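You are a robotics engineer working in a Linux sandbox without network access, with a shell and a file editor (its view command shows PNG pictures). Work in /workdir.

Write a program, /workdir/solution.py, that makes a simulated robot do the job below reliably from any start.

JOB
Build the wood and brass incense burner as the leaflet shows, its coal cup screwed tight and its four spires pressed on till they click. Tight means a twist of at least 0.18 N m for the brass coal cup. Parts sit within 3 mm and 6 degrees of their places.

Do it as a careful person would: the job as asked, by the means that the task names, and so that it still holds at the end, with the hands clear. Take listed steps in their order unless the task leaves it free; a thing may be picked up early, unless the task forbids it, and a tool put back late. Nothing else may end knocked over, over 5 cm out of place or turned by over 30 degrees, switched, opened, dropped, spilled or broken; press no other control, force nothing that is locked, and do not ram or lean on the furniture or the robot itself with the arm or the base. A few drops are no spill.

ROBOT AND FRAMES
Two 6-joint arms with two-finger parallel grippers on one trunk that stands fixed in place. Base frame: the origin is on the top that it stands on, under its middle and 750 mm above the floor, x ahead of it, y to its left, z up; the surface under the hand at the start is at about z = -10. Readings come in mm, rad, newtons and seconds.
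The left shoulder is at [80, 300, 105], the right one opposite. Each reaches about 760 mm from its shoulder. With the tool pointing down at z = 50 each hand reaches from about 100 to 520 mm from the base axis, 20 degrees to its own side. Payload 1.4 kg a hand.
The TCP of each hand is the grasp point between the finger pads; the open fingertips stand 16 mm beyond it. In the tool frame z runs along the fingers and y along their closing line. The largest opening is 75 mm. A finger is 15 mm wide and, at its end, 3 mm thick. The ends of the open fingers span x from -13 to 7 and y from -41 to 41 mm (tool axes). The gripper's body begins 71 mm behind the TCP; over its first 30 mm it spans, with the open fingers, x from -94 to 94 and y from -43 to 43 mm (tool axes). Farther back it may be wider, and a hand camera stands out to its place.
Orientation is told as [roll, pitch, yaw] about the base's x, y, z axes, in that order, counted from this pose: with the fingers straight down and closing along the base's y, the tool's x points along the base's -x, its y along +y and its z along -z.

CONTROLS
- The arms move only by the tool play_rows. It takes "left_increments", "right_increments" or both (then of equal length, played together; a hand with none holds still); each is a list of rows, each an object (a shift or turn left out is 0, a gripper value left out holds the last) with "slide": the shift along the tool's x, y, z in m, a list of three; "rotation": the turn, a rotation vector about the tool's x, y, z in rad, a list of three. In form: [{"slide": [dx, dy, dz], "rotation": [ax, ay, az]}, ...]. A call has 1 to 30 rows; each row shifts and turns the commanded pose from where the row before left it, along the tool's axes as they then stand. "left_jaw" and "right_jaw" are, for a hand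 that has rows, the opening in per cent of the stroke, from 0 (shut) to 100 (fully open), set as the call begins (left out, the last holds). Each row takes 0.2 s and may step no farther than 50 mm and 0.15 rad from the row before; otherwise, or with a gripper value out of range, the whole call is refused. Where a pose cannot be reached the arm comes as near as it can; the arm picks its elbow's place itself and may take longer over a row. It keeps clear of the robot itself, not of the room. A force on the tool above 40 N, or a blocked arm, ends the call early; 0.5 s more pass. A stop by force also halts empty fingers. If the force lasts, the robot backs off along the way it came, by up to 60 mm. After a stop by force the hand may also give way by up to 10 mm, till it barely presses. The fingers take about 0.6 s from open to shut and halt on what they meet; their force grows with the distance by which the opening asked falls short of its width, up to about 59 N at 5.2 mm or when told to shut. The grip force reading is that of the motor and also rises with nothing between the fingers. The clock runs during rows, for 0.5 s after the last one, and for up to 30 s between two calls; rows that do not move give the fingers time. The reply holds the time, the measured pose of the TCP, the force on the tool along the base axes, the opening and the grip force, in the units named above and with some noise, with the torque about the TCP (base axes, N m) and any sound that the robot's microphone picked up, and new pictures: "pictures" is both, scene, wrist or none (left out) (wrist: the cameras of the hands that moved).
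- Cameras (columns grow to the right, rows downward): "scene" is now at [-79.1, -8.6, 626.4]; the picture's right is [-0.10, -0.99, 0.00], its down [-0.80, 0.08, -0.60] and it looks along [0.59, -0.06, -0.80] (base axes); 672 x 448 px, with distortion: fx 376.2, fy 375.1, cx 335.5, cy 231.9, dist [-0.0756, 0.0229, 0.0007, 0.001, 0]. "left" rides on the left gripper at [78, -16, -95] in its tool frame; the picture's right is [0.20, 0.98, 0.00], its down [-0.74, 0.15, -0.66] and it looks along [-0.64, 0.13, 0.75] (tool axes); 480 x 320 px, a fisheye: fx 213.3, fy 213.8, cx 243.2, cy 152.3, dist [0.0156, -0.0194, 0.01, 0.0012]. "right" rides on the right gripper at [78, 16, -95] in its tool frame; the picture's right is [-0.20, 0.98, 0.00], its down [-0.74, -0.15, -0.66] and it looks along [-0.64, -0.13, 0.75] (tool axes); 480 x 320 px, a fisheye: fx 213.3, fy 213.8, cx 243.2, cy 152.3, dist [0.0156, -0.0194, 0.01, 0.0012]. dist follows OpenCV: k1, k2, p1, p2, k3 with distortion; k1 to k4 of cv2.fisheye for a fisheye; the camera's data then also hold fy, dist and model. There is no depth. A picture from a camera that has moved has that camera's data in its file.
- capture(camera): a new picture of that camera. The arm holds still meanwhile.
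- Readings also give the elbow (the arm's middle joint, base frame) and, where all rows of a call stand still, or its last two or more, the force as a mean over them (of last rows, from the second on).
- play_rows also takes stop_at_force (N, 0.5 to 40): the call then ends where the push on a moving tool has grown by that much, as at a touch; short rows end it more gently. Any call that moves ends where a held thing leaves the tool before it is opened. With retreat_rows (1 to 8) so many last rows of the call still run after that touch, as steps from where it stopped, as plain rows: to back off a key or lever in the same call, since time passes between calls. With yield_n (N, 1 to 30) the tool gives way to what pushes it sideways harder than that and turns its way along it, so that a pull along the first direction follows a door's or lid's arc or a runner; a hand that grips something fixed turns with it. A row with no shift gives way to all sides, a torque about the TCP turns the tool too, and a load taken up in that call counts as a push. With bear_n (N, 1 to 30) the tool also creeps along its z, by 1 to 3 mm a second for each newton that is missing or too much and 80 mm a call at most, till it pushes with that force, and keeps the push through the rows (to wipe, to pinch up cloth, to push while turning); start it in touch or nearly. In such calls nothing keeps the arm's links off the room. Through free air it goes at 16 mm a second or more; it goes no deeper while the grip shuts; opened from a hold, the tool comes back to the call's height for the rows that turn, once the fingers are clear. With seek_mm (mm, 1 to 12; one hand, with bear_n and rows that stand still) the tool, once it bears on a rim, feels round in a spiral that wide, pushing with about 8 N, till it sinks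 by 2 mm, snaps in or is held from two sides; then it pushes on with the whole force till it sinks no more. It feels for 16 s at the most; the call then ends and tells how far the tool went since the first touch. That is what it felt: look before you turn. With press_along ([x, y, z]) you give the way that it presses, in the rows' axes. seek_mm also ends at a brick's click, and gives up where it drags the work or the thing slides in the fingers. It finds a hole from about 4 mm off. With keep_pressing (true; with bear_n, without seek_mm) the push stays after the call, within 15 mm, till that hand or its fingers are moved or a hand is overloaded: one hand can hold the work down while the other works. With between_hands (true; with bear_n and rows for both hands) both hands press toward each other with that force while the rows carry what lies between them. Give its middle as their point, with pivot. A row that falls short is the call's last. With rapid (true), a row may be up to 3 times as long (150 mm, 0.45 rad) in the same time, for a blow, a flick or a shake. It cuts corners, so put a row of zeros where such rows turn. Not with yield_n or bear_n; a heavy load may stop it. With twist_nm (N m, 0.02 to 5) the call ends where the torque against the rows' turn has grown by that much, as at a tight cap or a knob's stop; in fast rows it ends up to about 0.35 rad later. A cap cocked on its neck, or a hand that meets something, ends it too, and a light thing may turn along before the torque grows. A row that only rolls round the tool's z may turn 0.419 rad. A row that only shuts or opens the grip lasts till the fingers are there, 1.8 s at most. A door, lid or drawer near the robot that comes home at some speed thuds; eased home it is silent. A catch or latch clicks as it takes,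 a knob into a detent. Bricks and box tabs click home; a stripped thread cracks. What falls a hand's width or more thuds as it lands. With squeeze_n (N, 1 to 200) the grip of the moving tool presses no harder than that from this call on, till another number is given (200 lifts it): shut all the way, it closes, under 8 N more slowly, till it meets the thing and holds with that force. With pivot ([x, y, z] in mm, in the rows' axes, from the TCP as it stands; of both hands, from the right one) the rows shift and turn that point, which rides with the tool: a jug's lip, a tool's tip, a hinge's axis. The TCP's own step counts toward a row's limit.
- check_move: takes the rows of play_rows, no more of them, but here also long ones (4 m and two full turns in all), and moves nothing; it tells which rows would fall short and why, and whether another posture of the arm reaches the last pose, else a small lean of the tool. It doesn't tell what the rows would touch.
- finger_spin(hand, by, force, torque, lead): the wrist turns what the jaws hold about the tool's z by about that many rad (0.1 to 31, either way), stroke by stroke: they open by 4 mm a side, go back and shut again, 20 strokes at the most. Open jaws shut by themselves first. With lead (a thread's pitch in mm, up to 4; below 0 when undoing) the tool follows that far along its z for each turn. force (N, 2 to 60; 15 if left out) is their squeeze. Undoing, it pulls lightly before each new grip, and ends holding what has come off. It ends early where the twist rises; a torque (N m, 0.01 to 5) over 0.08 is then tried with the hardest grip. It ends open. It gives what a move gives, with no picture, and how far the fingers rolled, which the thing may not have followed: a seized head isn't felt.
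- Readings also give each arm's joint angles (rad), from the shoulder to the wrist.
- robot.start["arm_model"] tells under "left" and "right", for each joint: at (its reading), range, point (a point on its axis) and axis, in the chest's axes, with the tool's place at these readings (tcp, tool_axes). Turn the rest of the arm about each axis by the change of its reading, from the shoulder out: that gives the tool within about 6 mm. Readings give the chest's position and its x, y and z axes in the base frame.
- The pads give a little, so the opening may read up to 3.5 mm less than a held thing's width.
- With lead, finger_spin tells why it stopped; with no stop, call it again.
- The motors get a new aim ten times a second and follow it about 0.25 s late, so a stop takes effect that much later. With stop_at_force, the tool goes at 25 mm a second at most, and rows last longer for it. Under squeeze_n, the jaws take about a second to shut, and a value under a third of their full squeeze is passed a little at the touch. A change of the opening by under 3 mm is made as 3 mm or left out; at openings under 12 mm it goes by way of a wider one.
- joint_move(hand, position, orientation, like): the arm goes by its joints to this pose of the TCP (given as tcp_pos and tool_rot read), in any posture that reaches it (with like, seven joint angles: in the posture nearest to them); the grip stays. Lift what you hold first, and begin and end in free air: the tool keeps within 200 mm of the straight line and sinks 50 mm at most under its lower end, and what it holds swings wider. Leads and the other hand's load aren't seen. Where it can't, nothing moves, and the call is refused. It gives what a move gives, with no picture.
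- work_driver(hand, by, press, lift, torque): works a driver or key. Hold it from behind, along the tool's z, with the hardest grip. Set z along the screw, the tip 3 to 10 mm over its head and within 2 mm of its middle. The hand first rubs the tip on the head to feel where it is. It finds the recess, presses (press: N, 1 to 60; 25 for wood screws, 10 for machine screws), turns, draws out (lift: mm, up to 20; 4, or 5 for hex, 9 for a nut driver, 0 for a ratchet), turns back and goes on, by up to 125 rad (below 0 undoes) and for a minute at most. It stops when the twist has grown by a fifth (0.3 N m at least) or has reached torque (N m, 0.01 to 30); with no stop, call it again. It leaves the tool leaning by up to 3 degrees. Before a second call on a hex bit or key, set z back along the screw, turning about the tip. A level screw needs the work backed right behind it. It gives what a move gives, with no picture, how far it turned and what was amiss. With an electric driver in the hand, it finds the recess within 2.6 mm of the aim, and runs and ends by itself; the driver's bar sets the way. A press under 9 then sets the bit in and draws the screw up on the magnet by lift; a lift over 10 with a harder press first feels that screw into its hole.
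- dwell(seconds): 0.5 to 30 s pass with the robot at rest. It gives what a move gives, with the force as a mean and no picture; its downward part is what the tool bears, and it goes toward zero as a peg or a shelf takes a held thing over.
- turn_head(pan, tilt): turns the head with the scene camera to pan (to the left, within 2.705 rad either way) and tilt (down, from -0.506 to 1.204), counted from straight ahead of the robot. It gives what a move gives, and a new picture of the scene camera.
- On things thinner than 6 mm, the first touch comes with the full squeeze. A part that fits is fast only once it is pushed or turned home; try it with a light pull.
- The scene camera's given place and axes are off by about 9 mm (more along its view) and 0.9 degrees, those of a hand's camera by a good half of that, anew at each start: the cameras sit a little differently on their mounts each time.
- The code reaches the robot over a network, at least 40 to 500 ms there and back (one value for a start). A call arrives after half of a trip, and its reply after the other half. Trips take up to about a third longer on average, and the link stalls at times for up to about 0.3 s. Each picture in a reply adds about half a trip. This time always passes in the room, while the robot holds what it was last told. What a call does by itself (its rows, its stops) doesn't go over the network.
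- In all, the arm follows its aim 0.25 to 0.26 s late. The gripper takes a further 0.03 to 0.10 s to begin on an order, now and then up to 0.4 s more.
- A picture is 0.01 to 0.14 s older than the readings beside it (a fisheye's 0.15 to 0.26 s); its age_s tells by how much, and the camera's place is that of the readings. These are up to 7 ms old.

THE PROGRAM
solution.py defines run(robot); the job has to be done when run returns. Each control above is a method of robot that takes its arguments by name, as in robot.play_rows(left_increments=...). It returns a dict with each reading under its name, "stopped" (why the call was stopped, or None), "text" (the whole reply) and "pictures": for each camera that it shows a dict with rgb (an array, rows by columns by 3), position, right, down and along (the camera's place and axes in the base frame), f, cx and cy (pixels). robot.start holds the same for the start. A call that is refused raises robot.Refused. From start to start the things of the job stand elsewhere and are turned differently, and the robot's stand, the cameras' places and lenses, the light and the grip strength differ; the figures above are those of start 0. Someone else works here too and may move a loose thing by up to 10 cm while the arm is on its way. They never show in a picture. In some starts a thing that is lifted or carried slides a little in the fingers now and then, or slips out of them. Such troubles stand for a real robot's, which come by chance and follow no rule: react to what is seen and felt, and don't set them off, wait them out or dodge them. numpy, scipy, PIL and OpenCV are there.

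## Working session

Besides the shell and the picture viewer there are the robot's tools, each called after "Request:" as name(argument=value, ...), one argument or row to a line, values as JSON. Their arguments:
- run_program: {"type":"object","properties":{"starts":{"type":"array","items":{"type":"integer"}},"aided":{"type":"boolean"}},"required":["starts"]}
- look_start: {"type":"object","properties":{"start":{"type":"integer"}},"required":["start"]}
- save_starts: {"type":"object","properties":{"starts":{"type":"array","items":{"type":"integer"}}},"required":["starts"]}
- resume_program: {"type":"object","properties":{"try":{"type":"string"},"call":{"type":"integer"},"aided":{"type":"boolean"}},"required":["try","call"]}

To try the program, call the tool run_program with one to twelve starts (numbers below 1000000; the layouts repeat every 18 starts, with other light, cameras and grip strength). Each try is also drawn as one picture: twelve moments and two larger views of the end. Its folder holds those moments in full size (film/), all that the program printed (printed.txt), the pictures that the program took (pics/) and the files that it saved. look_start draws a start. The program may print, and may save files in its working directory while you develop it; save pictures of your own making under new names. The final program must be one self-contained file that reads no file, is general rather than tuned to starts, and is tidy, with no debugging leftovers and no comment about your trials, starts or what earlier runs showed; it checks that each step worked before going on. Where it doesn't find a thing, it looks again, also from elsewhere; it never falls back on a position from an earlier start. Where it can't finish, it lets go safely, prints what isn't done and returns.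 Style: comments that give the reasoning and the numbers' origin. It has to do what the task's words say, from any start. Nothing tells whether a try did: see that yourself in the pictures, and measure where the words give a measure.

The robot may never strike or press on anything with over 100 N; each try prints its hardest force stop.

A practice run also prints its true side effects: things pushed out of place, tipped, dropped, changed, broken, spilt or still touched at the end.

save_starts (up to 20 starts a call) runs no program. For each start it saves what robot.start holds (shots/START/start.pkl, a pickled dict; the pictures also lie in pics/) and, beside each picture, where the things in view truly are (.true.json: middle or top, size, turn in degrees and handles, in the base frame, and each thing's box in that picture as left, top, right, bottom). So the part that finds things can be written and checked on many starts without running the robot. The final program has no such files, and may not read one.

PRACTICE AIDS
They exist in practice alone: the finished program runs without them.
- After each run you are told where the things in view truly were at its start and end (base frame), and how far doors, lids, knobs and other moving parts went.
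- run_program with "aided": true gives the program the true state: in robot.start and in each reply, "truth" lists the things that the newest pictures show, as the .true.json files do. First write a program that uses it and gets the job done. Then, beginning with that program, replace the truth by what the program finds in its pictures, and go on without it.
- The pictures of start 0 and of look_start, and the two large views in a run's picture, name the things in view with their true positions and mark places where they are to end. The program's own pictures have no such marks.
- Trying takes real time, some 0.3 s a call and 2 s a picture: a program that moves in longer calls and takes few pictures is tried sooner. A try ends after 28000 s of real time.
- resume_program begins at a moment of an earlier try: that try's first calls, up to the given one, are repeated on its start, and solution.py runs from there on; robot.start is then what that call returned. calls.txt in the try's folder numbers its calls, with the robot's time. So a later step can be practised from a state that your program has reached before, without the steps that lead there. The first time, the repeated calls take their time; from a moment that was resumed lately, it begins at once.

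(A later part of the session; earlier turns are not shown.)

```bash
cd /workdir && ls && wc -l src/*.py && cat src/g_hand.py
```

```text
__pycache__
dev
pics
runs
shots
solution.py
src
start0
v
   122 src/a_geometry.py
   199 src/b_shapes.py
   135 src/c_parts.py
   251 src/d_vision.py
   157 src/e_arm.py
   203 src/f_belief.py
   146 src/g_hand.py
   242 src/h_world.py
   157 src/i_search.py
   196 src/j_plan.py
   131 src/k_survey.py
   445 src/l_job.py
  2384 total
# --------------------------------------------------------------------------------------
# The hands, in true poses.
# --------------------------------------------------------------------------------------

# Balls that cover an arm, from its pictures: the link (6 is the tool), the place, the radius.
ARM_BALLS = ([(1, (0, y, z), 48) for y, z in ((0, 130), (0, 175), (0, 220), (20, 264), (-20, 264))]
             + [(2, (x, 0, 60), 44) for x in (50, 100, 150, 200, 245)]
             + [(3, (0, 0, -74), 42), (3, (55, 0, -65), 44), (6, (-44, 0, -125), 40)]
             + [(6, (x, y, -82), 22) for x in (-78, -55, -33, -10) for y in (-22, 0, 22)])
# The robot's own fixed parts, fitted to where check_move draws the line: the camera's pole,
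# and the arms' shoulders on their plates.
FIXTURES = ([Body(FINGER, [(0, 0), (53, 0), (53, 58), (34, 62), (34, 102), (20, 110), (20, 250),
                           (0, 250)]),
             Body(FINGER, [(0, 0), (60, 0), (60, 450), (0, 450)], at=(-45, 0, 250))]
            + [Body(FINGER, [(0, 0), (55, 0), (68, 25), (68, 60), (55, 95), (25, 120), (0, 120)],
                    at=(60, y, 60)) for y in (300, -300)]
            + [Body(FINGER, [(0, 0), (39, 0), (39, 66), (0, 66)], True, (60, y + aside, 0))
               for y in (300, -300) for aside in (-66, 0, 66)])
PARKED = np.array([0, -0.7, 1.8, 0.4, 0, 0])  # reared up, out of the scene camera's view


@functools.lru_cache(None)
def finger_balls(opening):
    """Rows of x, y, z and radius for balls that fill both fingers."""
    sections, balls = np.array(FINGER_SECTIONS)[::-1], []
    for z in (14, 8, 1, -7, -17, -29, -43, -59):
        rear, front, inner, outer = (np.interp(z, sections[:, 0], column) for column in sections.T[1:])
        radius = (outer - inner) / 2 + 0.5
        count = int((front - rear) / max(2 * radius, 6)) + 1
        balls += [(x, side * (opening + inner + outer) / 2, z, radius) for side in (1, -1)
                  for x in np.linspace(rear + radius, front - radius, count)]
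    roots = [(x, side * (opening / 2 + 20), -63, 10) for x in (-86, 0) for side in (1, -1)]
    return np.array(balls + roots)


class Hand(Arm):
    """An arm with its gripper and its camera, moved by where they are believed to be."""

    def __init__(self, link, belief, name, side):
        super().__init__(link, name, side)
        self.linkage = Linkage(belief, self)
        self.tool = Frame(belief, self.linkage, pose(), variances(2, 0.7))
        mount = inverse(self.read) @ View(link.reply['pictures'][name]).given
        self.camera = Frame(belief, self.tool, mount, variances([3.5, 3.5, 7], 0.4))
        root = np.array([0, 0, -95])  # where the camera's bracket leaves the gripper
        self.cover = ARM_BALLS + [(6, root + share * (apply(mount, -12 * UP) - root), radius)
                                  for share, radius in ((0.3, 14), (0.6, 14), (1, 21))]
        self.calibrated = False  # whether the camera has yet seen where the fingers are
        self.held = self.origin = None  # the thing in it, and where that was taken from

    def parked(self):
        return norm(self.solve(self.command) - PARKED) < 0.15

    def holds(self, thing):
        """Whether the opening suits a thing; the pads give by up to 3.5 mm."""
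        return -5 < self.opening - thing.kind.span(thing.sees(self.tool)) < 3

    def posture(self, tools):
        """The joint readings that put the tool at these true poses."""
        ends = inverse(self.linkage.parent.pose) @ tools @ inverse(self.tool.local)
        angles = self.solve(shifted(ends, self.base))
        return angles - self.linkage.bend(angles)

    def balls(self, postures, opening=None, skin=None):
        """Middles and radii of balls that cover the arm, and if asked its fingers and load."""
        stand = self.linkage.parent.pose @ pose(-self.base)
        links = [stand @ link for link in self.chain(postures + self.linkage.bend(postures))]
        links[6] = links[6] @ self.tool.local
        middles = [apply(links[link], [place]) for link, place, _ in self.cover]
        radii = [radius for *_, radius in self.cover]
        if opening is not None:
            middles.append(apply(links[6], finger_balls(round(opening))[:, :3]))
            radii += list(finger_balls(round(opening))[:, 3])
        if skin is not None:
            middles.append(apply(links[6], skin))
            radii += [3] * len(skin)
        return np.concatenate(middles, -2), np.array(radii)

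    def leeway(self, postures, opening):
        """How much nearer to its own body the robot would let the gripper come, to 8 mm."""
        *links, tool = self.chain(postures)
        balls = np.vstack([finger_balls(round(opening))]
                          + [[*place, radius] for link, place, radius in self.cover if link == 6])
        middles = apply(tool, balls[:, :3])
        gaps = np.min([body.distance(middles) for body in FIXTURES], 0) - balls[:, 3]
        camera = apply(inverse(links[1]) @ tool, balls[-1, :3])  # as seen from the upper arm
        return np.minimum(gaps.min(-1), norm(np.minimum(camera, [np.inf, np.inf, 0])) - 52) - 5

    def nudge(self, tool, step=8, ease=0, **options):
        """Move the command by as much as the tool is off a pose, and ease a share of any
        sideways push."""
        angles = (self.solve(self.command) + self.posture(tool) - self.solve(self.read)
                  - ease * self.give(self.tip())[:, :2] @ self.push()[:2])
        self.move(self.line(angles, step, 0.1), **options)

    def tip(self):
        """The held thing's lower end, or else the fingertips, in the tool's frame."""
        return self.held.local[:3, 3] if self.held else 8 * UP

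    def slip(self, shifts, degrees):
        """The covariance of the held thing's moving between the pads, by the tool's axes."""
        return restated(variances(shifts, degrees), inverse(self.held.local) @ pose(8 * UP))

    def burden(self):
        """The joints' lag under the weight of the held thing."""
        if not self.held:
            return 0
        kind = self.held.kind
        return self.give(apply(self.held.local, kind.body.middle))[:, Z] * kind.weight

    def push(self):
        """The force and torque that the tip exerts.

        The joints' lag tells this better than the force reading. Friction blurs it by 0.3
        degrees and the command by 0.7 mm, so the likeliest push is taken, not the exact one."""
        give = self.give(self.tip())
        likely = np.diag([4.0, 4, 15, 100, 100, 300]) ** 2
        blur = inverse(self.jacobian(self.solve(self.read)))[:, :3] * (3 if self.adrift else 0.7)
        spread = give @ likely @ give.T + blur @ blur.T + np.eye(6) * (0.3 * DEG) ** 2
        push = likely @ give.T @ inverse(spread) @ (self.lag() - self.burden())
        # A joint at its stop hides its share, but the upward reading is never 5 N too high.
        push[Z] = min(push[Z], 5 - self.load[Z])
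        return push

    def reach(self, tool, point, within=(0.6, 0.6, 1)):
        """Bring a point of the tool to its place, though the joints stick and slip."""
        for _ in range(8):
            miss = apply(tool, point) - apply(self.tool.pose, point)
            if -self.push()[Z] > 2.5 and -4 < miss[Z] < 0:  # it drags on something, so stay above that
                tool = shifted(tool, (0.7 - miss[Z]) * UP)
                self.exert(tool, point, 0)
            elif norm(miss / within) < 1:
                break
            elif norm(self.push()[:3]) > 7:
                raise Mishap(f'the {self.name} hand met something on its way')
            else:
                self.nudge(tool)

    def exert(self, tool, point, force):
        """Take a pose in which a point of the tool presses down with a force.

        A command that merely went deeper would make the soft wrist push sideways too."""
        angles = self.posture(tool)
        self.move(self.line(angles - force * self.give(point, angles)[:, Z], 5, 0.13))
```

```bash
cd /workdir && cat src/h_world.py && cat dev/mk.sh dev/rs.sh
```

```text
# --------------------------------------------------------------------------------------
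# The table with all that is on it: looking at it, and keeping clear of it.
# --------------------------------------------------------------------------------------

# A thing counts as seen if the first share of its edges lies where it should: the shiny
# cup often shows no more. Chance and half-right fits stay under the second.
SEEN, SURE = 0.45, 0.64


class World:
    """The link to the robot, and all that is known of it and of the things."""

    def __init__(self, robot):
        self.robot, self.reply = robot, robot.start
        self.belief = Belief()
        # The top lies up to a centimetre under the base's origin.
        self.table = Frame(self.belief, None, pose(-5 * UP), variances([0.01, 0.01, 4], 0.01))
        self.hands = [Hand(self, self.belief, 'left', 1), Hand(self, self.belief, 'right', -1)]
        self.neck = Frame(self.belief, None, pose(), variances(0, 0))
        self.eye = Frame(self.belief, self.neck, pose(), variances([6, 6, 12], 0.8))
        self.stock = [Thing(self.belief, kind) for kind in
                      [LEAFLET, FOOT, HEAD, HOLDER, TIN, CUP, DOME, SPINDLE] + [PILLAR, SPIRE] * 4]
        self.heard = ''
        self.setbacks, self.dice = 0, np.random.default_rng(0)
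        self.daring = 0  # how much of the margin to the robot's own body is given up
        for hand in self.hands:
            self.see_fingers(hand, View(robot.start['pictures'][hand.name]))

    @property
    def things(self):
        return [thing for thing in self.stock if thing.known]

    def all(self, kind):
        return [thing for thing in self.stock if thing.kind is kind]

    def call(self, control, **arguments):
        try:
            self.reply = getattr(self.robot, control)(**arguments)
        except self.robot.Refused as refusal:
            raise Mishap(f'{control} was refused: {refusal}') from refusal
        self.heard += str(self.reply.get('heard') or '')
        for hand in self.hands:
            hand.hear(self.reply)
            hand.linkage.follow()
        return self.reply

    def picture(self, hand=None):
        """A new picture from a hand's camera, or from the scene camera, and that camera."""
        name = hand.name if hand else 'scene'
        view = View(self.robot.capture(camera=name)['pictures'][name])
        if not hand:
            self.neck.local = view.given
        elif not hand.calibrated:
            self.see_fingers(hand, view)
        return view, hand.camera if hand else self.eye

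    def see_fingers(self, hand, view):
        """The fingers' outline tells how the camera sits on its mount. A fit that begins at a
        wrong distance settles on one finger only, so several are tried."""
        noise = variances(0.3, 0.2)
        spread = self.belief.spread(hand.camera, hand.tool) + noise
        starts = [shifted(hand.camera.sees(hand.tool), far * UP) for far in range(-20, 21, 5)]
        fit = max((Fit(view, [(fingers(hand.opening, 3), start)], spread) for start in starts),
                  key=lambda fit: fit.quality)
        if fit.quality > 0.75:  # one finger alone gives about a half
            self.belief.learn(hand.camera, hand.tool, fit.frame, fit.spread, noise)
            hand.calibrated = True

    def scene(self, camera, but=()):
        """All that a camera may have in view, in its frame."""
        eye = inverse(camera.pose)
        scene = [(thing.kind.shape, eye @ thing.pose) for thing in self.things if thing not in but]
        for hand in self.hands:
            middles, radii = hand.balls(hand.linkage.angles)
            count = len(ARM_BALLS) if camera is hand.camera else None
            scene += [(fingers(hand.opening), eye @ hand.tool.pose),
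                      (Shape([Balls(middles[:count], radii[:count])]), eye)]
        return scene

    def orient(self, view, camera, thing, changes, leeway):
        """If a thing fits the picture badly, try it in poses that are changed in these ways."""
        spread, scene = self.belief.spread(camera, thing) + leeway, self.scene(camera, [thing])

        def quality(change):
            return Fit(view, [(thing.kind.shape, camera.sees(thing) @ change)] + scene,
                       restated(spread, inverse(change))).quality

        present = quality(pose())
        if present < 0.8:
            best = max(changes, key=quality)
            if quality(best) > max(present + 0.1, 0.6):
                thing.loosen(leeway)
                thing.restate(best)

    def see(self, view, camera, thing):
        """Correct the belief by a thing's outline.

        Returns how well it fits, 0 if it is not there, or None if it is hidden."""
        if view.fisheye and thing.parent is self.table and lean(thing.pose) > 20 * DEG:
            # Which way a lying thing points is hard to tell from afar.
            turns = inverse(thing.pose) @ about(thing.middle, turn(Z, SPINS)) @ thing.pose
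            self.orient(view, camera, thing, turns, thing.level(5, 10))
        start = camera.sees(thing)
        # What a fit cannot know: the model's size is good to 0.3 per cent, which tells as distance.
        middle = thing.kind.body.middle
        noise = variances(0.15, 0.25)
        noise[:3, :3] += np.outer(*[0.003 * (inverse(start)[:3, 3] - middle)] * 2)
        noise = restated(noise, pose(middle))
        family = [thing] + [other for other in self.things if other.parent.rides_on(thing)]
        scene = [(each.kind.shape, camera.sees(each)) for each in family] + self.scene(camera, family)
        tight = self.belief.spread(camera, thing) + noise
        # What is fitted, or shown by other things in this picture to be in place, has not moved.
        doubted = (self.belief.chain(camera, thing) - view.confirmed
                   - {other for other in self.stock if other.fitted})
        slack, slopes = self.belief.slack(doubted), self.belief.slopes(camera, thing)
        fit, loose = (Fit(view, scene, spread, len(family))
                      for spread in (tight, tight + slopes @ slack @ slopes.T))
        # More is asked of a close look that says that something has moved unnoticed, and of
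        # one at a square thing, since that sets the arm's errors for all that follows.
        strict = SURE if view.fisheye and (thing.kind is not CUP or thing.fitted) else SEEN
        square = thing.kind in (FOOT, HEAD, HOLDER)
        needed = strict if square else SEEN
        count = len(loose.outline.points)
        if (loose.quality > max(strict, fit.quality - 0.03)
                and count > 100 * square  # a mere corner fits many places
                and (loose.evidence(loose.prior) > loose.evidence(tight) + 5
                     or loose.quality > fit.quality + max(0.1, 1.2 / count ** 0.5))):
            fit = loose
        if fit.quality <= needed or fit.surprise() > 40:
            return 0 if fit.visible() else None
        self.belief.cov += slack * (fit is loose)
        self.belief.learn(camera, thing, fit.frame, fit.spread, noise)
        view.confirmed |= doubted | {thing}
        return fit.quality

    def see_all(self, view, camera, things):
        """How well each thing fits. Those that show most go first, for they mislead least."""
        def edges(thing):
            scene = [(thing.kind.shape, camera.sees(thing))] + self.scene(camera, [thing])
            return len(Outline(view, scene).points)

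        return {thing: self.see(view, camera, thing) for thing in sorted(things, key=edges)[::-1]}

    def look(self, hand, things):
        """Take a picture and look for these things in it. Returns those seen."""
        return [thing for thing, seen in self.see_all(*self.picture(hand), things).items() if seen]

    def around(self, place, reach):
        return [thing for thing in self.things if thing.kind not in (LEAFLET, TIN)
                and norm(thing.middle - place) < reach + thing.kind.body.extent]

    def gaps(self, points, but=()):
        """How far points are from the nearest thing."""
        gaps = np.full(points.shape[:-1], float(NEAR))
        for thing in self.things:
            if thing not in but:
                local = apply(inverse(thing.pose), points)
                for body in thing.kind.shape.bodies:
                    gaps = np.minimum(gaps, body.distance(local))
        return gaps

    def clearance(self, hand, postures, opening, but=(), skin=None):
        """How near the arm, and the skin of what it holds, come to anything in each posture."""
        middles, radii = hand.balls(postures, opening, skin)
        bulky = len(hand.cover)
        heights = middles[..., 2] - self.table.pose[2, 3]
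        # Fingers and load may all but touch the table.
        heights[..., bulky:] += 14 * (heights[..., bulky:] - radii[bulky:] + 1.5)
        gaps = np.minimum(heights, self.gaps(middles, but))
        other = self.hands[hand is self.hands[0]]
        for middle, radius in zip(*other.balls(PARKED)):
            gaps[..., :bulky] = np.minimum(gaps[..., :bulky],
                                           norm(middles[..., :bulky, :] - middle) - radius - 20)
        # The robot keeps some 8 mm off its own body, but only by its readings.
        return np.min([(gaps - radii).min(-1), hand.leeway(postures, opening) + self.daring,
                       hand.leeway(postures + hand.linkage.bend(postures), opening) + 8], 0)

    def stops(self, hand, end):
        """Postures by which a way may leave its end: over it, round about, and drawn in."""
        shifts = np.vstack([np.outer([40, 80, 130, 190, 260], UP),
                            self.dice.normal(UP, 0.8, (40, 3)) * np.linspace(20, 140, 40)[:, None]])
        raised = np.clip(hand.solve(shifted(hand.chain(end)[-1], shifts)),
                         np.minimum(end, LOWEST + 0.1), np.maximum(end, HIGHEST - 0.06))
        return np.vstack([raised, [end[0], -0.25, 1.4, 1.3, 0, 0], [end[0], *PARKED[1:]]])

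    def route(self, hand, goal, opening):
        """Postures that lead to a goal high over the things, by the shortest way that is clear."""
        ends = np.array([hand.solve(hand.command), goal])
        skin = apply(hand.held.local, hand.held.kind.skin) if hand.held else None
        places = hand.chain(ends)[-1][:, :3, 3]
        tight = self.clearance(hand, ends, opening, [hand.held], skin)

        def risk(postures):
            """The cost of coming within 30 mm of things, or within 110 mm of the table, where
            one may have been moved to. Less is asked near the way's ends."""
            tools = hand.chain(postures)[-1]
            offsets = tools[:, None, :3, 3] - places
            gaps = self.clearance(hand, postures, opening, [hand.held], skin)
            wish = np.minimum(30, (tight + 0.25 * norm(offsets)).min(1))
            low = apply(tools, [[0, 0, 16]] if skin is None else skin)[..., 2].min(1)
            sunk = np.minimum(110, 0.8 * norm(offsets[..., :2]).min(1)) - low
            return np.where(gaps < np.minimum(wish - 3, wish / 3), np.inf,
                            np.maximum(wish - gaps - 2, 0) / 4 + np.maximum(sunk, 0) / 20)

        stops = np.vstack([ends] + [self.stops(hand, end) for end in ends])
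        lengths, risks = norm(stops[:, None] - stops) + 0.15, risk(stops)
        # A leg is checked in full only once it is part of the way that seems best.
        costs, checked = lengths + np.maximum(risks[:, None], risks), set()
        while True:
            totals, onward = dijkstra(costs, indices=1, return_predecessors=True)
            if np.isinf(totals[0]):
                raise Mishap(f'there is no clear way for the {hand.name} arm')
            way = [0]
            while way[-1] != 1:
                way.append(onward[way[-1]])
            legs = set(zip(way, way[1:])) - checked
            if not legs:
                return stops[way[1:]]
            for a, b in legs:
                leg = np.linspace(stops[a], stops[b], int(lengths[a, b] / 0.035))
                costs[a, b] = costs[b, a] = lengths[a, b] + risk(leg).max()
            checked |= legs

    def travel(self, hand, goal, opening=None):
        """Go to a posture through free air, with the other arm out of the way."""
        other = self.hands[hand is self.hands[0]]
        if goal is not PARKED:
            self.park(other)
        for _ in range(3):
            way = self.route(hand, goal, max(hand.opening, opening or 0))
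            trouble = hand.play(hand.sweep(way, *((30, 0.11) if hand.held else ())), opening, 1)
            if not trouble:
                return hand.anchor()
            if self.reply['stopped']:  # a row that merely fell short is worth another try
                break
        raise Mishap(f'the {hand.name} arm stopped: {trouble}')

    def park(self, hand):
        if not hand.parked():
            self.travel(hand, PARKED)


#!/bin/bash
cd /workdir; cat src/*.py dev/wrap.py $1 > solution.py; python3 -m py_compile solution.py
#!/bin/bash
# rs.sh run call: build solution.py for resuming
cd /workdir; d=$(basename runs/$1*); cat src/*.py dev/wrap.py $3 | sed "s#runs/CK#runs/$d/ck_$2.pkl#" > solution.py; python3 -m py_compile solution.py; ls runs/$d/ck_$2.pkl
```

```bash
cd /workdir && cat src/l_job.py
```

```text
# --------------------------------------------------------------------------------------
# The job.
# --------------------------------------------------------------------------------------

# Where a part is tried in turn, in mm along and across the camera's view, if it does not go
# in. The fits forgive 1.5 mm or more, and distance is what a picture tells least well.
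PECKS = [(0, 0), (0, 0), (2, 0), (-2, 0), (0, 2), (0, -2), (4, 0), (-4, 0)]
# The mean of three twist readings, in N mm, at which the cup is tight. Friction alone reads up
# to 150, which leaves twice the 180 that are asked; the thread bears 850 and more.
TIGHT = 500


class Job(Survey):

    def take(self, way):
        """Close a hand on a thing in the way that was planned, looking as it comes nearer."""
        hand, thing = way.hand, way.thing
        if norm(way.end[:3, 3] - thing.pose[:3, 3]) > 1:
            thing.restate(thing.kind.reversal)
        hold = inverse(thing.pose) @ way.tool
        self.travel(hand, hand.posture(backed(way.tool, 50)), wide(thing.kind, hold))
        for distance in (20, 0, None):
            # Brass may melt into what it mirrors. In a seat, or this near, it is felt for.
            if not any(map(thing.rides_on, self.look(hand, self.around(thing.middle, 110)))) and distance is not None:
                self.miss(thing)
            tool = thing.pose @ hold
            if (np.isinf(takings(self, hand, thing, hold, tool[None], 0)[0])
                    or norm(motion(way.tool, tool)[3:]) > 35 * DEG):
                raise Mishap(f'the {thing.kind.name} needs another grip')
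            if distance is not None:
                hand.nudge(backed(tool, distance), still=1)
        thing.upset = True
        hand.reach(tool, hand.tip(), (1.2, 1.2, 2))
        self.grasp(hand, thing)

    def shove(self, thing):
        """Push a thing away from whatever keeps the fingers from getting round it."""
        way, place = way_to_shove(self, thing), thing.middle
        if not way.hand:
            return
        hand = way.hand
        self.travel(hand, hand.posture(backed(way.tool, 50)), 30)
        for _ in range(2):
            if thing not in self.look(hand, self.around(thing.middle, 110)):
                self.miss(thing)
            start, end = shifted(np.array([way.tool, way.end]), thing.middle - place)
            hand.nudge(backed(start, 20), still=1)
        hand.move(opening=0, still=5)
        hand.reach(start, hand.tip(), (2, 2, 2))
        for share in np.linspace(0, 1, 9)[1:]:  # slowly, so that it does not roll far
            if norm(hand.push()[:3]) < 4:
                hand.nudge(between(start, end, share), step=2)
        thing.upset = True

    def miss(self, thing):
        """A close look has not shown a thing. From afar, cup and dome may have been mixed up."""
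        if thing.kind is CUP and thing.parent is self.table:
            self.all(DOME)[0].lose()
        thing.misses.append(thing.middle)
        thing.lose()
        raise Mishap(f'the {thing.kind.name} is not where it was')

    def grasp(self, hand, thing):
        kind = thing.kind
        hand.move(opening=0, still=7)
        if not hand.holds(thing):
            if hand.opening < 5:
                self.miss(thing)
            raise Mishap(f'the fingers closed to {hand.opening} mm on the {kind.name}')
        hand.held, hand.origin = thing, Goal(kind, thing.parent, [thing.local])
        thing.attach(hand.tool)
        # Closing pushes a thing a little; later it may slide or swivel between the pads.
        thing.loosen(hand.slip([0.3, 2, 0.3], [2, 0.6, 2]))
        thing.slack = hand.slip([4, 0.4, 4], [1.5, 10, 1.5])
        # Pads that close on the sides of a round thing bring its axis midway between them.
        if kind is not HEAD and kind.span(inverse(thing.local)) == kind.width:
            self.belief.tie(hand.tool, thing, lambda held: np.array(
                [apply(held, UP * kind.hold)[1] / 0.3, held[1, 2] / (0.7 * DEG)]))

    def lift(self, hand, goal):
        """Raise the held thing straight up, till it is off any peg of its goal."""
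        places = (goal.base.sees(hand.held) - goal.seats)[:, :3, 3]
        rises = [goal.travel + 12 - z for *aside, z in places if norm(aside) < 12]
        for left in np.arange(max(rises, default=25), 0, -30):
            higher = shifted(hand.tool.pose, min(left, 30) * UP)
            if (not rises and hand.origin.base is self.table
                    and hand.leeway(hand.posture(higher), hand.opening) < 5):
                higher = max(higher, backed(hand.tool.pose, 35),  # under a shoulder, back out
                             key=lambda tool: hand.leeway(hand.posture(tool), hand.opening))
            hand.nudge(higher, step=5, still=1)
        self.check_hold(hand)

    def check_hold(self, hand, others=()):
        """Look at the held thing, and at others with it. Returns those seen."""
        thing = hand.held
        if not hand.holds(thing):
            raise Mishap(f'the {thing.kind.name} has slipped')
        thing.loosen(hand.slip([0.12, 0.02, 0.2], [0.1, 0.5, 0.1]))
        return self.look(hand, [*others, thing])

    def place(self, hand, goal):
        """Carry the held thing to its best seat and let it down into it."""
        thing, base = hand.held, goal.base
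        costs = puttings(self, hand, thing, inverse(thing.local), goal, 0)
        if np.isinf(costs.min()):
            raise Mishap(f'the {thing.kind.name} cannot reach its place as it is held')
        seat = goal.seats[costs.argmin()]
        others = [other for other in self.around((base.pose @ seat)[:3, 3], 90) if other is not thing]

        def tool(aim, height):
            return base.pose @ shifted(aim, height * UP) @ inverse(thing.local)

        def height():
            return (base.sees(thing) - seat)[2, 3]

        self.travel(hand, hand.posture(tool(seat, goal.travel + 15)))
        # The scene camera adds the distances that the hand's camera cannot tell well.
        seen = self.check_hold(hand, others) + self.look(None, others + [thing])
        foot, = self.all(FOOT)
        if base is not self.table and not any(  # the cup does not tell how the burner is turned
                other.rides_on(foot) and other.kind is not CUP for other in seen):
            self.miss(foot)
        hand.reach(tool(seat, goal.travel + 8), hand.tip(), (1.5, 1.5, 2.5))
        self.check_hold(hand, others)
        # A thing is in once it is nearer to its seat than to the lowest rim that could stop it.
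        rim, rims = goal.travel, [goal.travel] + [TENON] * (thing.kind is HEAD)
        sunk = (min(rim, TENON) + THREAD * (thing.kind is CUP)) / 2 + 0.5
        for along, across in PECKS:
            if rim < goal.travel:  # the head is on the rod, and only its turn can be wrong
                aim = spun(seat, (along + across / 2) * 1.5 * DEG)
            else:
                view = seat[:3, 3] - base.sees(hand.camera)[:3, 3]
                aim = shifted(seat, turn(Z, bearing(view)) @ [along, across, 0])
            hand.reach(tool(aim, rim + 4), hand.tip(), (0.6, 0.6, 2))
            self.lower(hand, goal, aim)
            if height() > sunk - 2:
                thing.loosen(hand.slip([0.1, 0, 0.4], [0.15, 1.4, 0.15]))  # a knock swivels it
                self.check_hold(hand, others)
            if base is self.table:
                return
            if height() < -5 and not self.clicked():  # there is nothing under it
                self.miss(foot)
            if height() < sunk:  # that it went in tells its place better than the pictures do
                self.belief.tie(base, thing, lambda held: (held - seat)[:2, 3] / 0.8)
                if thing.kind is PILLAR:
                    self.straighten(hand, base, seat, others)
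                return
            # That it stands on a rim tells its height, and so its distance from the camera.
            rim = min(rims, key=lambda level: abs(level - height()))
            if abs(rim - height()) < 5:
                self.belief.tie(base, thing, lambda held: ((held - seat)[2:3, 3] - rim) / 0.6)
            hand.exert(shifted(hand.tool.pose, 4 * UP), hand.tip(), 0)
        raise Mishap(f'the {thing.kind.name} does not go into its place')

    def lower(self, hand, goal, aim):
        """Let the held thing down till it bears with 3 N, too little to move or tip anything."""
        thing = hand.held
        floor = 1.5 if thing.kind is PILLAR and goal.base is not self.table else -6
        for _ in range(40):
            *aside, height = (goal.base.sees(thing) - aim)[:3, 3]
            if -hand.push()[Z] > 3 or height < floor:
                break
            guided = height < goal.travel - 3  # once it is in, its hole knows best where it belongs
            step = np.clip(height - 4 - TENON * (thing.kind is HEAD), 3, 15) if guided else 2.5
            place = [*np.multiply(aside, 0.6 * guided), height - step]
            hand.nudge(goal.base.pose @ shifted(aim, place) @ inverse(thing.local), step / 3 + 0.3,
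                       ease=0.5 * (guided or -hand.push()[Z] > 2))

    def straighten(self, hand, base, seat, others):
        """Stand the held pillar upright. At 1.5 degrees it jams in its socket, and would jump
        out when let go."""
        pillar = hand.held
        slack, pillar.slack = pillar.slack, 0 * pillar.slack
        for _ in range(3):
            # With its end known to be in the socket, the pictures tell its lean by its top.
            pillar.loosen(hand.slip([0.1, 0, 0.4], [0.15, 1.4, 0.15]))
            base.loosen(base.level(0.3, 0.2))  # a push of 1.5 N slides the foot
            hand.linkage.loosen(hand.linkage.slack / 40)
            self.belief.tie(base, pillar, lambda held: (held - seat)[:2, 3] / 0.3)
            self.check_hold(hand, others)
            off = inverse(seat) @ base.sees(pillar)
            if lean(off) < 0.5 * DEG:
                break
            upright = base.pose @ spun(seat, bearing(off[:3, 0])) @ pose(max(off[2, 3], 1.5) * UP)
            hand.reach(upright @ inverse(pillar.local), 5 * UP, (0.4, 0.4, 2.5))
        pillar.slack = slack
        pillar.restate(pose(-max(off[2, 3], 0) * UP))  # it drops the last bit when it is let go

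    def release(self, hand, parent):
        """Leave the held thing on what it now stands on. Tells whether it is then seen there."""
        thing, hand.held = hand.held, None
        thing.attach(parent)
        thing.loosen(variances(1, 1.5))
        thing.slack = variances(4, 6) + thing.level(10, 8) * (parent is self.table)
        return self.let_go(hand, thing)

    def let_go(self, hand, thing):
        """Ease off, open the fingers and draw back. Tells whether the thing is then seen."""
        if norm(hand.push()[:3]) > 2.5:
            hand.exert(hand.tool.pose, hand.tip(), 0.5)
        hand.move(opening=wide(thing.kind, thing.sees(hand.tool)), still=3)
        hand.nudge(backed(hand.tool.pose, 45), still=1)
        near = self.around(thing.middle, 90)
        return thing in self.look(hand, near) or thing in self.look(None, near)

    def screw(self, hand, cup, hold):
        """Turn the cup down its thread, stroke by stroke, till it is tight."""
        head, foot, seat = cup.parent, cup.parent.parent, cup.local
        point, angle, twists = inverse(hold)[:3, 3], 0, [0, 0, 0]
        height = np.clip(apply(cup.sees(hand.tool), point)[2], 0, THREAD)

        def tool(angles):
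            return spun(head.pose @ seat, angles) @ pose(max(height, 0) * UP) @ hold

        # A stroke goes as far as the arm can well go round the cup, half a turn at most.
        angles = np.arange(-18, 19) * 10 * DEG
        costs = awkwardness(self, hand, [tool(angles), shifted(tool(angles), 8 * UP)], cup, caution=0)
        runs = ndimage.label((costs < max(2.5, costs[18] + 1)) | (angles == 0))[0]
        low, high = angles[runs == runs[18]][[0, -1]]
        high = min(high, low + np.pi)
        for _ in range(int((THREAD / PITCH + 3) * 2 * np.pi / max(high - low, 0.5))):
            hand.move(opening=0, still=5)
            while angle > low + 2 * DEG and np.mean(twists) < TIGHT:
                step = min((5 if max(twists) > 150 else 18) * DEG, angle - low)
                angle, height = angle - step, height - PITCH * step / (2 * np.pi)
                # The foot stays put against 23 N mm for each newton of its weight and the push.
                hand.exert(tool(angle), point, np.clip(6 + max(twists) / 22, 10, 26))
                twists = twists[1:] + [hand.load[5]]
            # The wrist is unwound. To go back any farther would loosen the cup again.
            hand.exert(tool(angle + np.mean(twists) / STIFFNESS[5]), point, 0)
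            if np.mean(twists) >= TIGHT:
                if height > 1.5:
                    raise Mishap('the coal cup jams before it is down')
                cup.fitted = True
                return
            hand.move(opening=75, still=1)
            back = np.linspace(angle, high, int((high - angle) / 0.13) + 2)
            hand.move(hand.chain(hand.posture(tool(back)))[-1], still=1)
            foot.loosen(foot.level(1, 1.5))  # the burner creeps a little with each stroke
            if not (self.look(hand, [head, foot]) or self.look(None, [foot, head])):
                self.miss(foot)
            angle = high
            hand.reach(tool(angle), point, (1.5, 1.5, 2.5))
        raise Mishap('the coal cup does not come tight')

    def press(self, hand, spire, hold):
        """Press the spire down its pin, harder and harder, till it clicks."""
        point = inverse(hold)[:3, 3]
        for force in range(4, 35, 3):  # push fits take up to 25 N
            hand.exert(spire.pose @ hold, point, force)
            if self.clicked():
                break
        hand.exert(spire.pose @ hold, point, 2)

    def clicked(self):
        """Whether a spire has clicked home in this move, and has not popped off again."""
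        return max(self.heard.rfind('snap'), self.heard.rfind('click')) > self.heard.rfind('pop')

    def fasten(self, hand):
        """Screw or press on the held thing. It is let go whatever happens, for a pull on it
        might lift the whole burner."""
        (head,), (foot,), thing, hand.held = self.all(HEAD), self.all(FOOT), hand.held, None
        hold, place = thing.sees(hand.tool), head.sees(thing)
        seat = min(SEATS[thing.kind][1], key=lambda seat: norm((place - seat)[:3, 3]))
        self.seat(thing, head, spun(seat, bearing(place[:3, 0])))
        thing.slack *= 0
        try:
            try:
                (self.screw if thing.kind is CUP else self.press)(hand, thing, hold)
            finally:
                foot.loosen(foot.level(2, 2.5) if thing.kind is CUP else foot.level(0.5, 0.5))
                self.let_go(hand, thing)
        finally:  # a spire may go home as late as when the fingers open
            thing.fitted |= thing.kind is SPIRE and self.clicked()
        if not thing.fitted:
            raise Mishap('the spire does not click')

    def pin_for(self, spire, head, pins):
        """Where a spire that stands loosely on a pin is to be pressed on. Upright, it can reach
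        any pin, so it leaves its own to the lying ones if they could hardly reach another."""
        pins = sorted(pins, key=lambda pin: norm((head.sees(spire) - pin)[:3, 3]))
        lying = [other for other in self.all(SPIRE) if other.parent is self.table]
        spire.parent = None  # it is out of the way by then
        gains = [min([8] + [direct_way(self, other, Goal(SPIRE, head, [pin])).cost
                            for other in lying]) for pin in pins]
        spire.parent = head
        costs = [direct_way(self, spire, Goal(SPIRE, head, [pin])).cost for pin in pins]
        return pins[np.argmax(gains - 0.3 * np.array(costs) + 1.5 * np.eye(len(pins))[0])]

    def advance(self, kind):
        """Make the next move with the parts of one kind: into a seat, or else to a better spot."""
        (base,), seats = self.all(SEATS[kind][0]), SEATS[kind][1]
        left = [thing for thing in self.all(kind) if not thing.fitted]
        hand = next((hand for hand in self.hands if hand.held), None)
        left = [hand.held] if hand else [thing for thing in left if thing.parent is base][:1] or left
        seats = self.vacant(left[0], base, seats)
        if kind is PILLAR:  # the far sockets first, while nothing stands before them
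            seats = [max(seats, key=lambda seat: norm((base.pose @ seat)[:2, 3]))]
        elif kind is SPIRE and left[0].parent is base:
            seats = [self.pin_for(left[0], base, seats)]
        goal = Goal(kind, base, seats)
        if not hand:
            self.heard = ''
            if kind in (CUP, SPIRE) and self.sits(left[0], base, seats[0], THREAD + 2):
                way = direct_way(self, left[0], goal)
                if not way.hand:
                    left[0].lose()
                    raise Mishap(f'no hand can reach the {kind.name}')
                self.take(way)
                return self.fasten(way.hand)
            # Dark wood on dark wood may fool the eye, so a pillar is always put in by hand.
            if kind in (SPINDLE, HEAD, DOME) and self.settled(left[0]):
                return
            way = plan(self, left, goal)
            if not way.hand or way.cost > 7 and self.setbacks % 4 == 3:
                thing = way.thing or left[0]
                if self.setbacks and thing.parent is self.table:
                    self.shove(thing)
                thing.lose()  # and if it has not moved, perhaps it was seen wrongly
                raise Mishap(f'no hand can bring the {kind.name} to its place')
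            self.take(way)
            hand = way.hand
            self.lift(hand, goal)
            goal = way.goal
        elif self.setbacks % 2 == 0:  # this grip has failed twice, so it is changed
            goal = self.refuge(hand)
        thing = hand.held
        self.place(hand, goal)
        if goal.base is base and kind in (CUP, SPIRE):
            # A level wrist or a straight arm is too soft to press with, so it is taken anew.
            if self.clicked() or lean(hand.tool.pose) > 128 * DEG and hand.linkage.angles[2] > 0.7:
                self.fasten(hand)
            else:
                self.release(hand, base)
        elif not self.release(hand, goal.base):
            self.miss(thing)
        elif goal.base is base and not self.settled(thing):
            raise Mishap(f'the {kind.name} does not sit right')

    def settled(self, thing):
        """Count a thing that needs no fastening as fitted if it sits in one of its seats."""
        kind, seats = SEATS[thing.kind]
        thing.fitted = any(self.sits(thing, *self.all(kind), seat, 2) for seat in seats)
        return thing.fitted

    def inspect(self):
        """Make sure that the pillars still stand, for one that jumps out may take others along."""
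        foot, = self.all(FOOT)
        verdicts = {thing: 0 for thing in self.stock if thing is foot or thing.fitted}
        for hand in self.close_views(foot):
            for thing, quality in self.see_all(*self.picture(hand), verdicts).items():
                if quality is not None:
                    verdicts[thing] += 1 if quality else -1
                    if quality > SURE:
                        del verdicts[thing]
            if not verdicts:
                return
        for thing, verdict in verdicts.items():
            if foot.known and verdict < 0:
                thing.lose()

    def sits(self, thing, base, seat, height):
        """Whether a thing is in a seat, with some margin to the 3 mm and 6 degrees allowed."""
        off = inverse(seat) @ base.sees(thing)
        return (thing.parent is base and norm(off[:2, 3]) < 2.5 and off[2, 3] < height
                and lean(off) < 4.5 * DEG)

    def refuge(self, hand):
        """Where to set the held thing down: back in the seat it came from, or on the table."""
        thing, goals = hand.held, []
        spots = list(free_spots(self, thing))
        if spots:  # if it has slid up between the fingers, these meet the table first
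            goals = [Goal(thing.kind, self.table, shifted(np.array(spots), drop * UP))
                     for drop in (0, 5, 12)]
        goals.insert(2 * (hand.origin.base is self.table), hand.origin)
        return min(goals, key=lambda goal: np.isinf(
            puttings(self, hand, thing, inverse(thing.local), goal, 0).min()))

    def disengage(self):
        """After a mishap, get the hands free of whatever they are at."""
        for hand in self.hands:
            hand.linkage.loosen(hand.linkage.slack)  # a wrong fit may have misled it
            thing = hand.held
            if thing and thing.kind is SPIRE and self.clicked():
                self.fasten(hand)
            elif thing and hand.holds(thing):
                kind, seats = SEATS[thing.kind]
                self.lift(hand, Goal(thing.kind, self.all(kind)[0], seats))
            elif not hand.parked():
                if thing:
                    thing.lose()
                hand.held = None
                hand.play(opening=hand.opening + 18, still=5)  # what has fallen comes to rest
                if self.clearance(hand, hand.linkage.angles, hand.opening) < 15:
                    hand.nudge(backed(hand.tool.pose, 40), still=1)

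    def left(self):
        """The parts that are not yet fitted, in the leaflet's order."""
        return [thing for kind in SEATS for thing in self.all(kind) if not thing.fitted]

    def build(self):
        self.take_stock()
        for _ in range(80):  # about 16 moves are needed if all goes well
            left = self.left()
            if not left:
                return
            if self.setbacks > 10:
                break
            try:
                if left[0].kind in (PILLAR, HEAD) and not any(hand.held for hand in self.hands):
                    self.find(*self.all(FOOT))
                    self.inspect()
                for thing in self.all(FOOT) + self.left():  # the later ones so as not to hit them
                    self.find(thing)
                self.advance(self.left()[0].kind)
            except Mishap as mishap:
                print(f'Taking it up anew: {mishap}.')
                self.setbacks += 1
                with contextlib.suppress(Mishap):
                    self.disengage()
            if len(self.left()) < len(left):
                self.setbacks = 0
        raise Failure('too many moves have failed')

    def withdraw(self):
        """Set down what is still held, and take the hands away."""
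        for hand in self.hands:
            with contextlib.suppress(Mishap):
                if hand.held:
                    goal = self.refuge(hand)
                    self.place(hand, goal)
                    self.release(hand, goal.base)
            with contextlib.suppress(Mishap):
                self.park(hand)


def run(robot):
    job = Job(robot)
    try:
        job.build()
        print('The incense burner is built.')
    except Failure as failure:
        left = [thing.kind.name for thing in job.left()]
        print(f'Giving up: {failure}. Not fitted: {", ".join(left)}.')
    job.withdraw()
```

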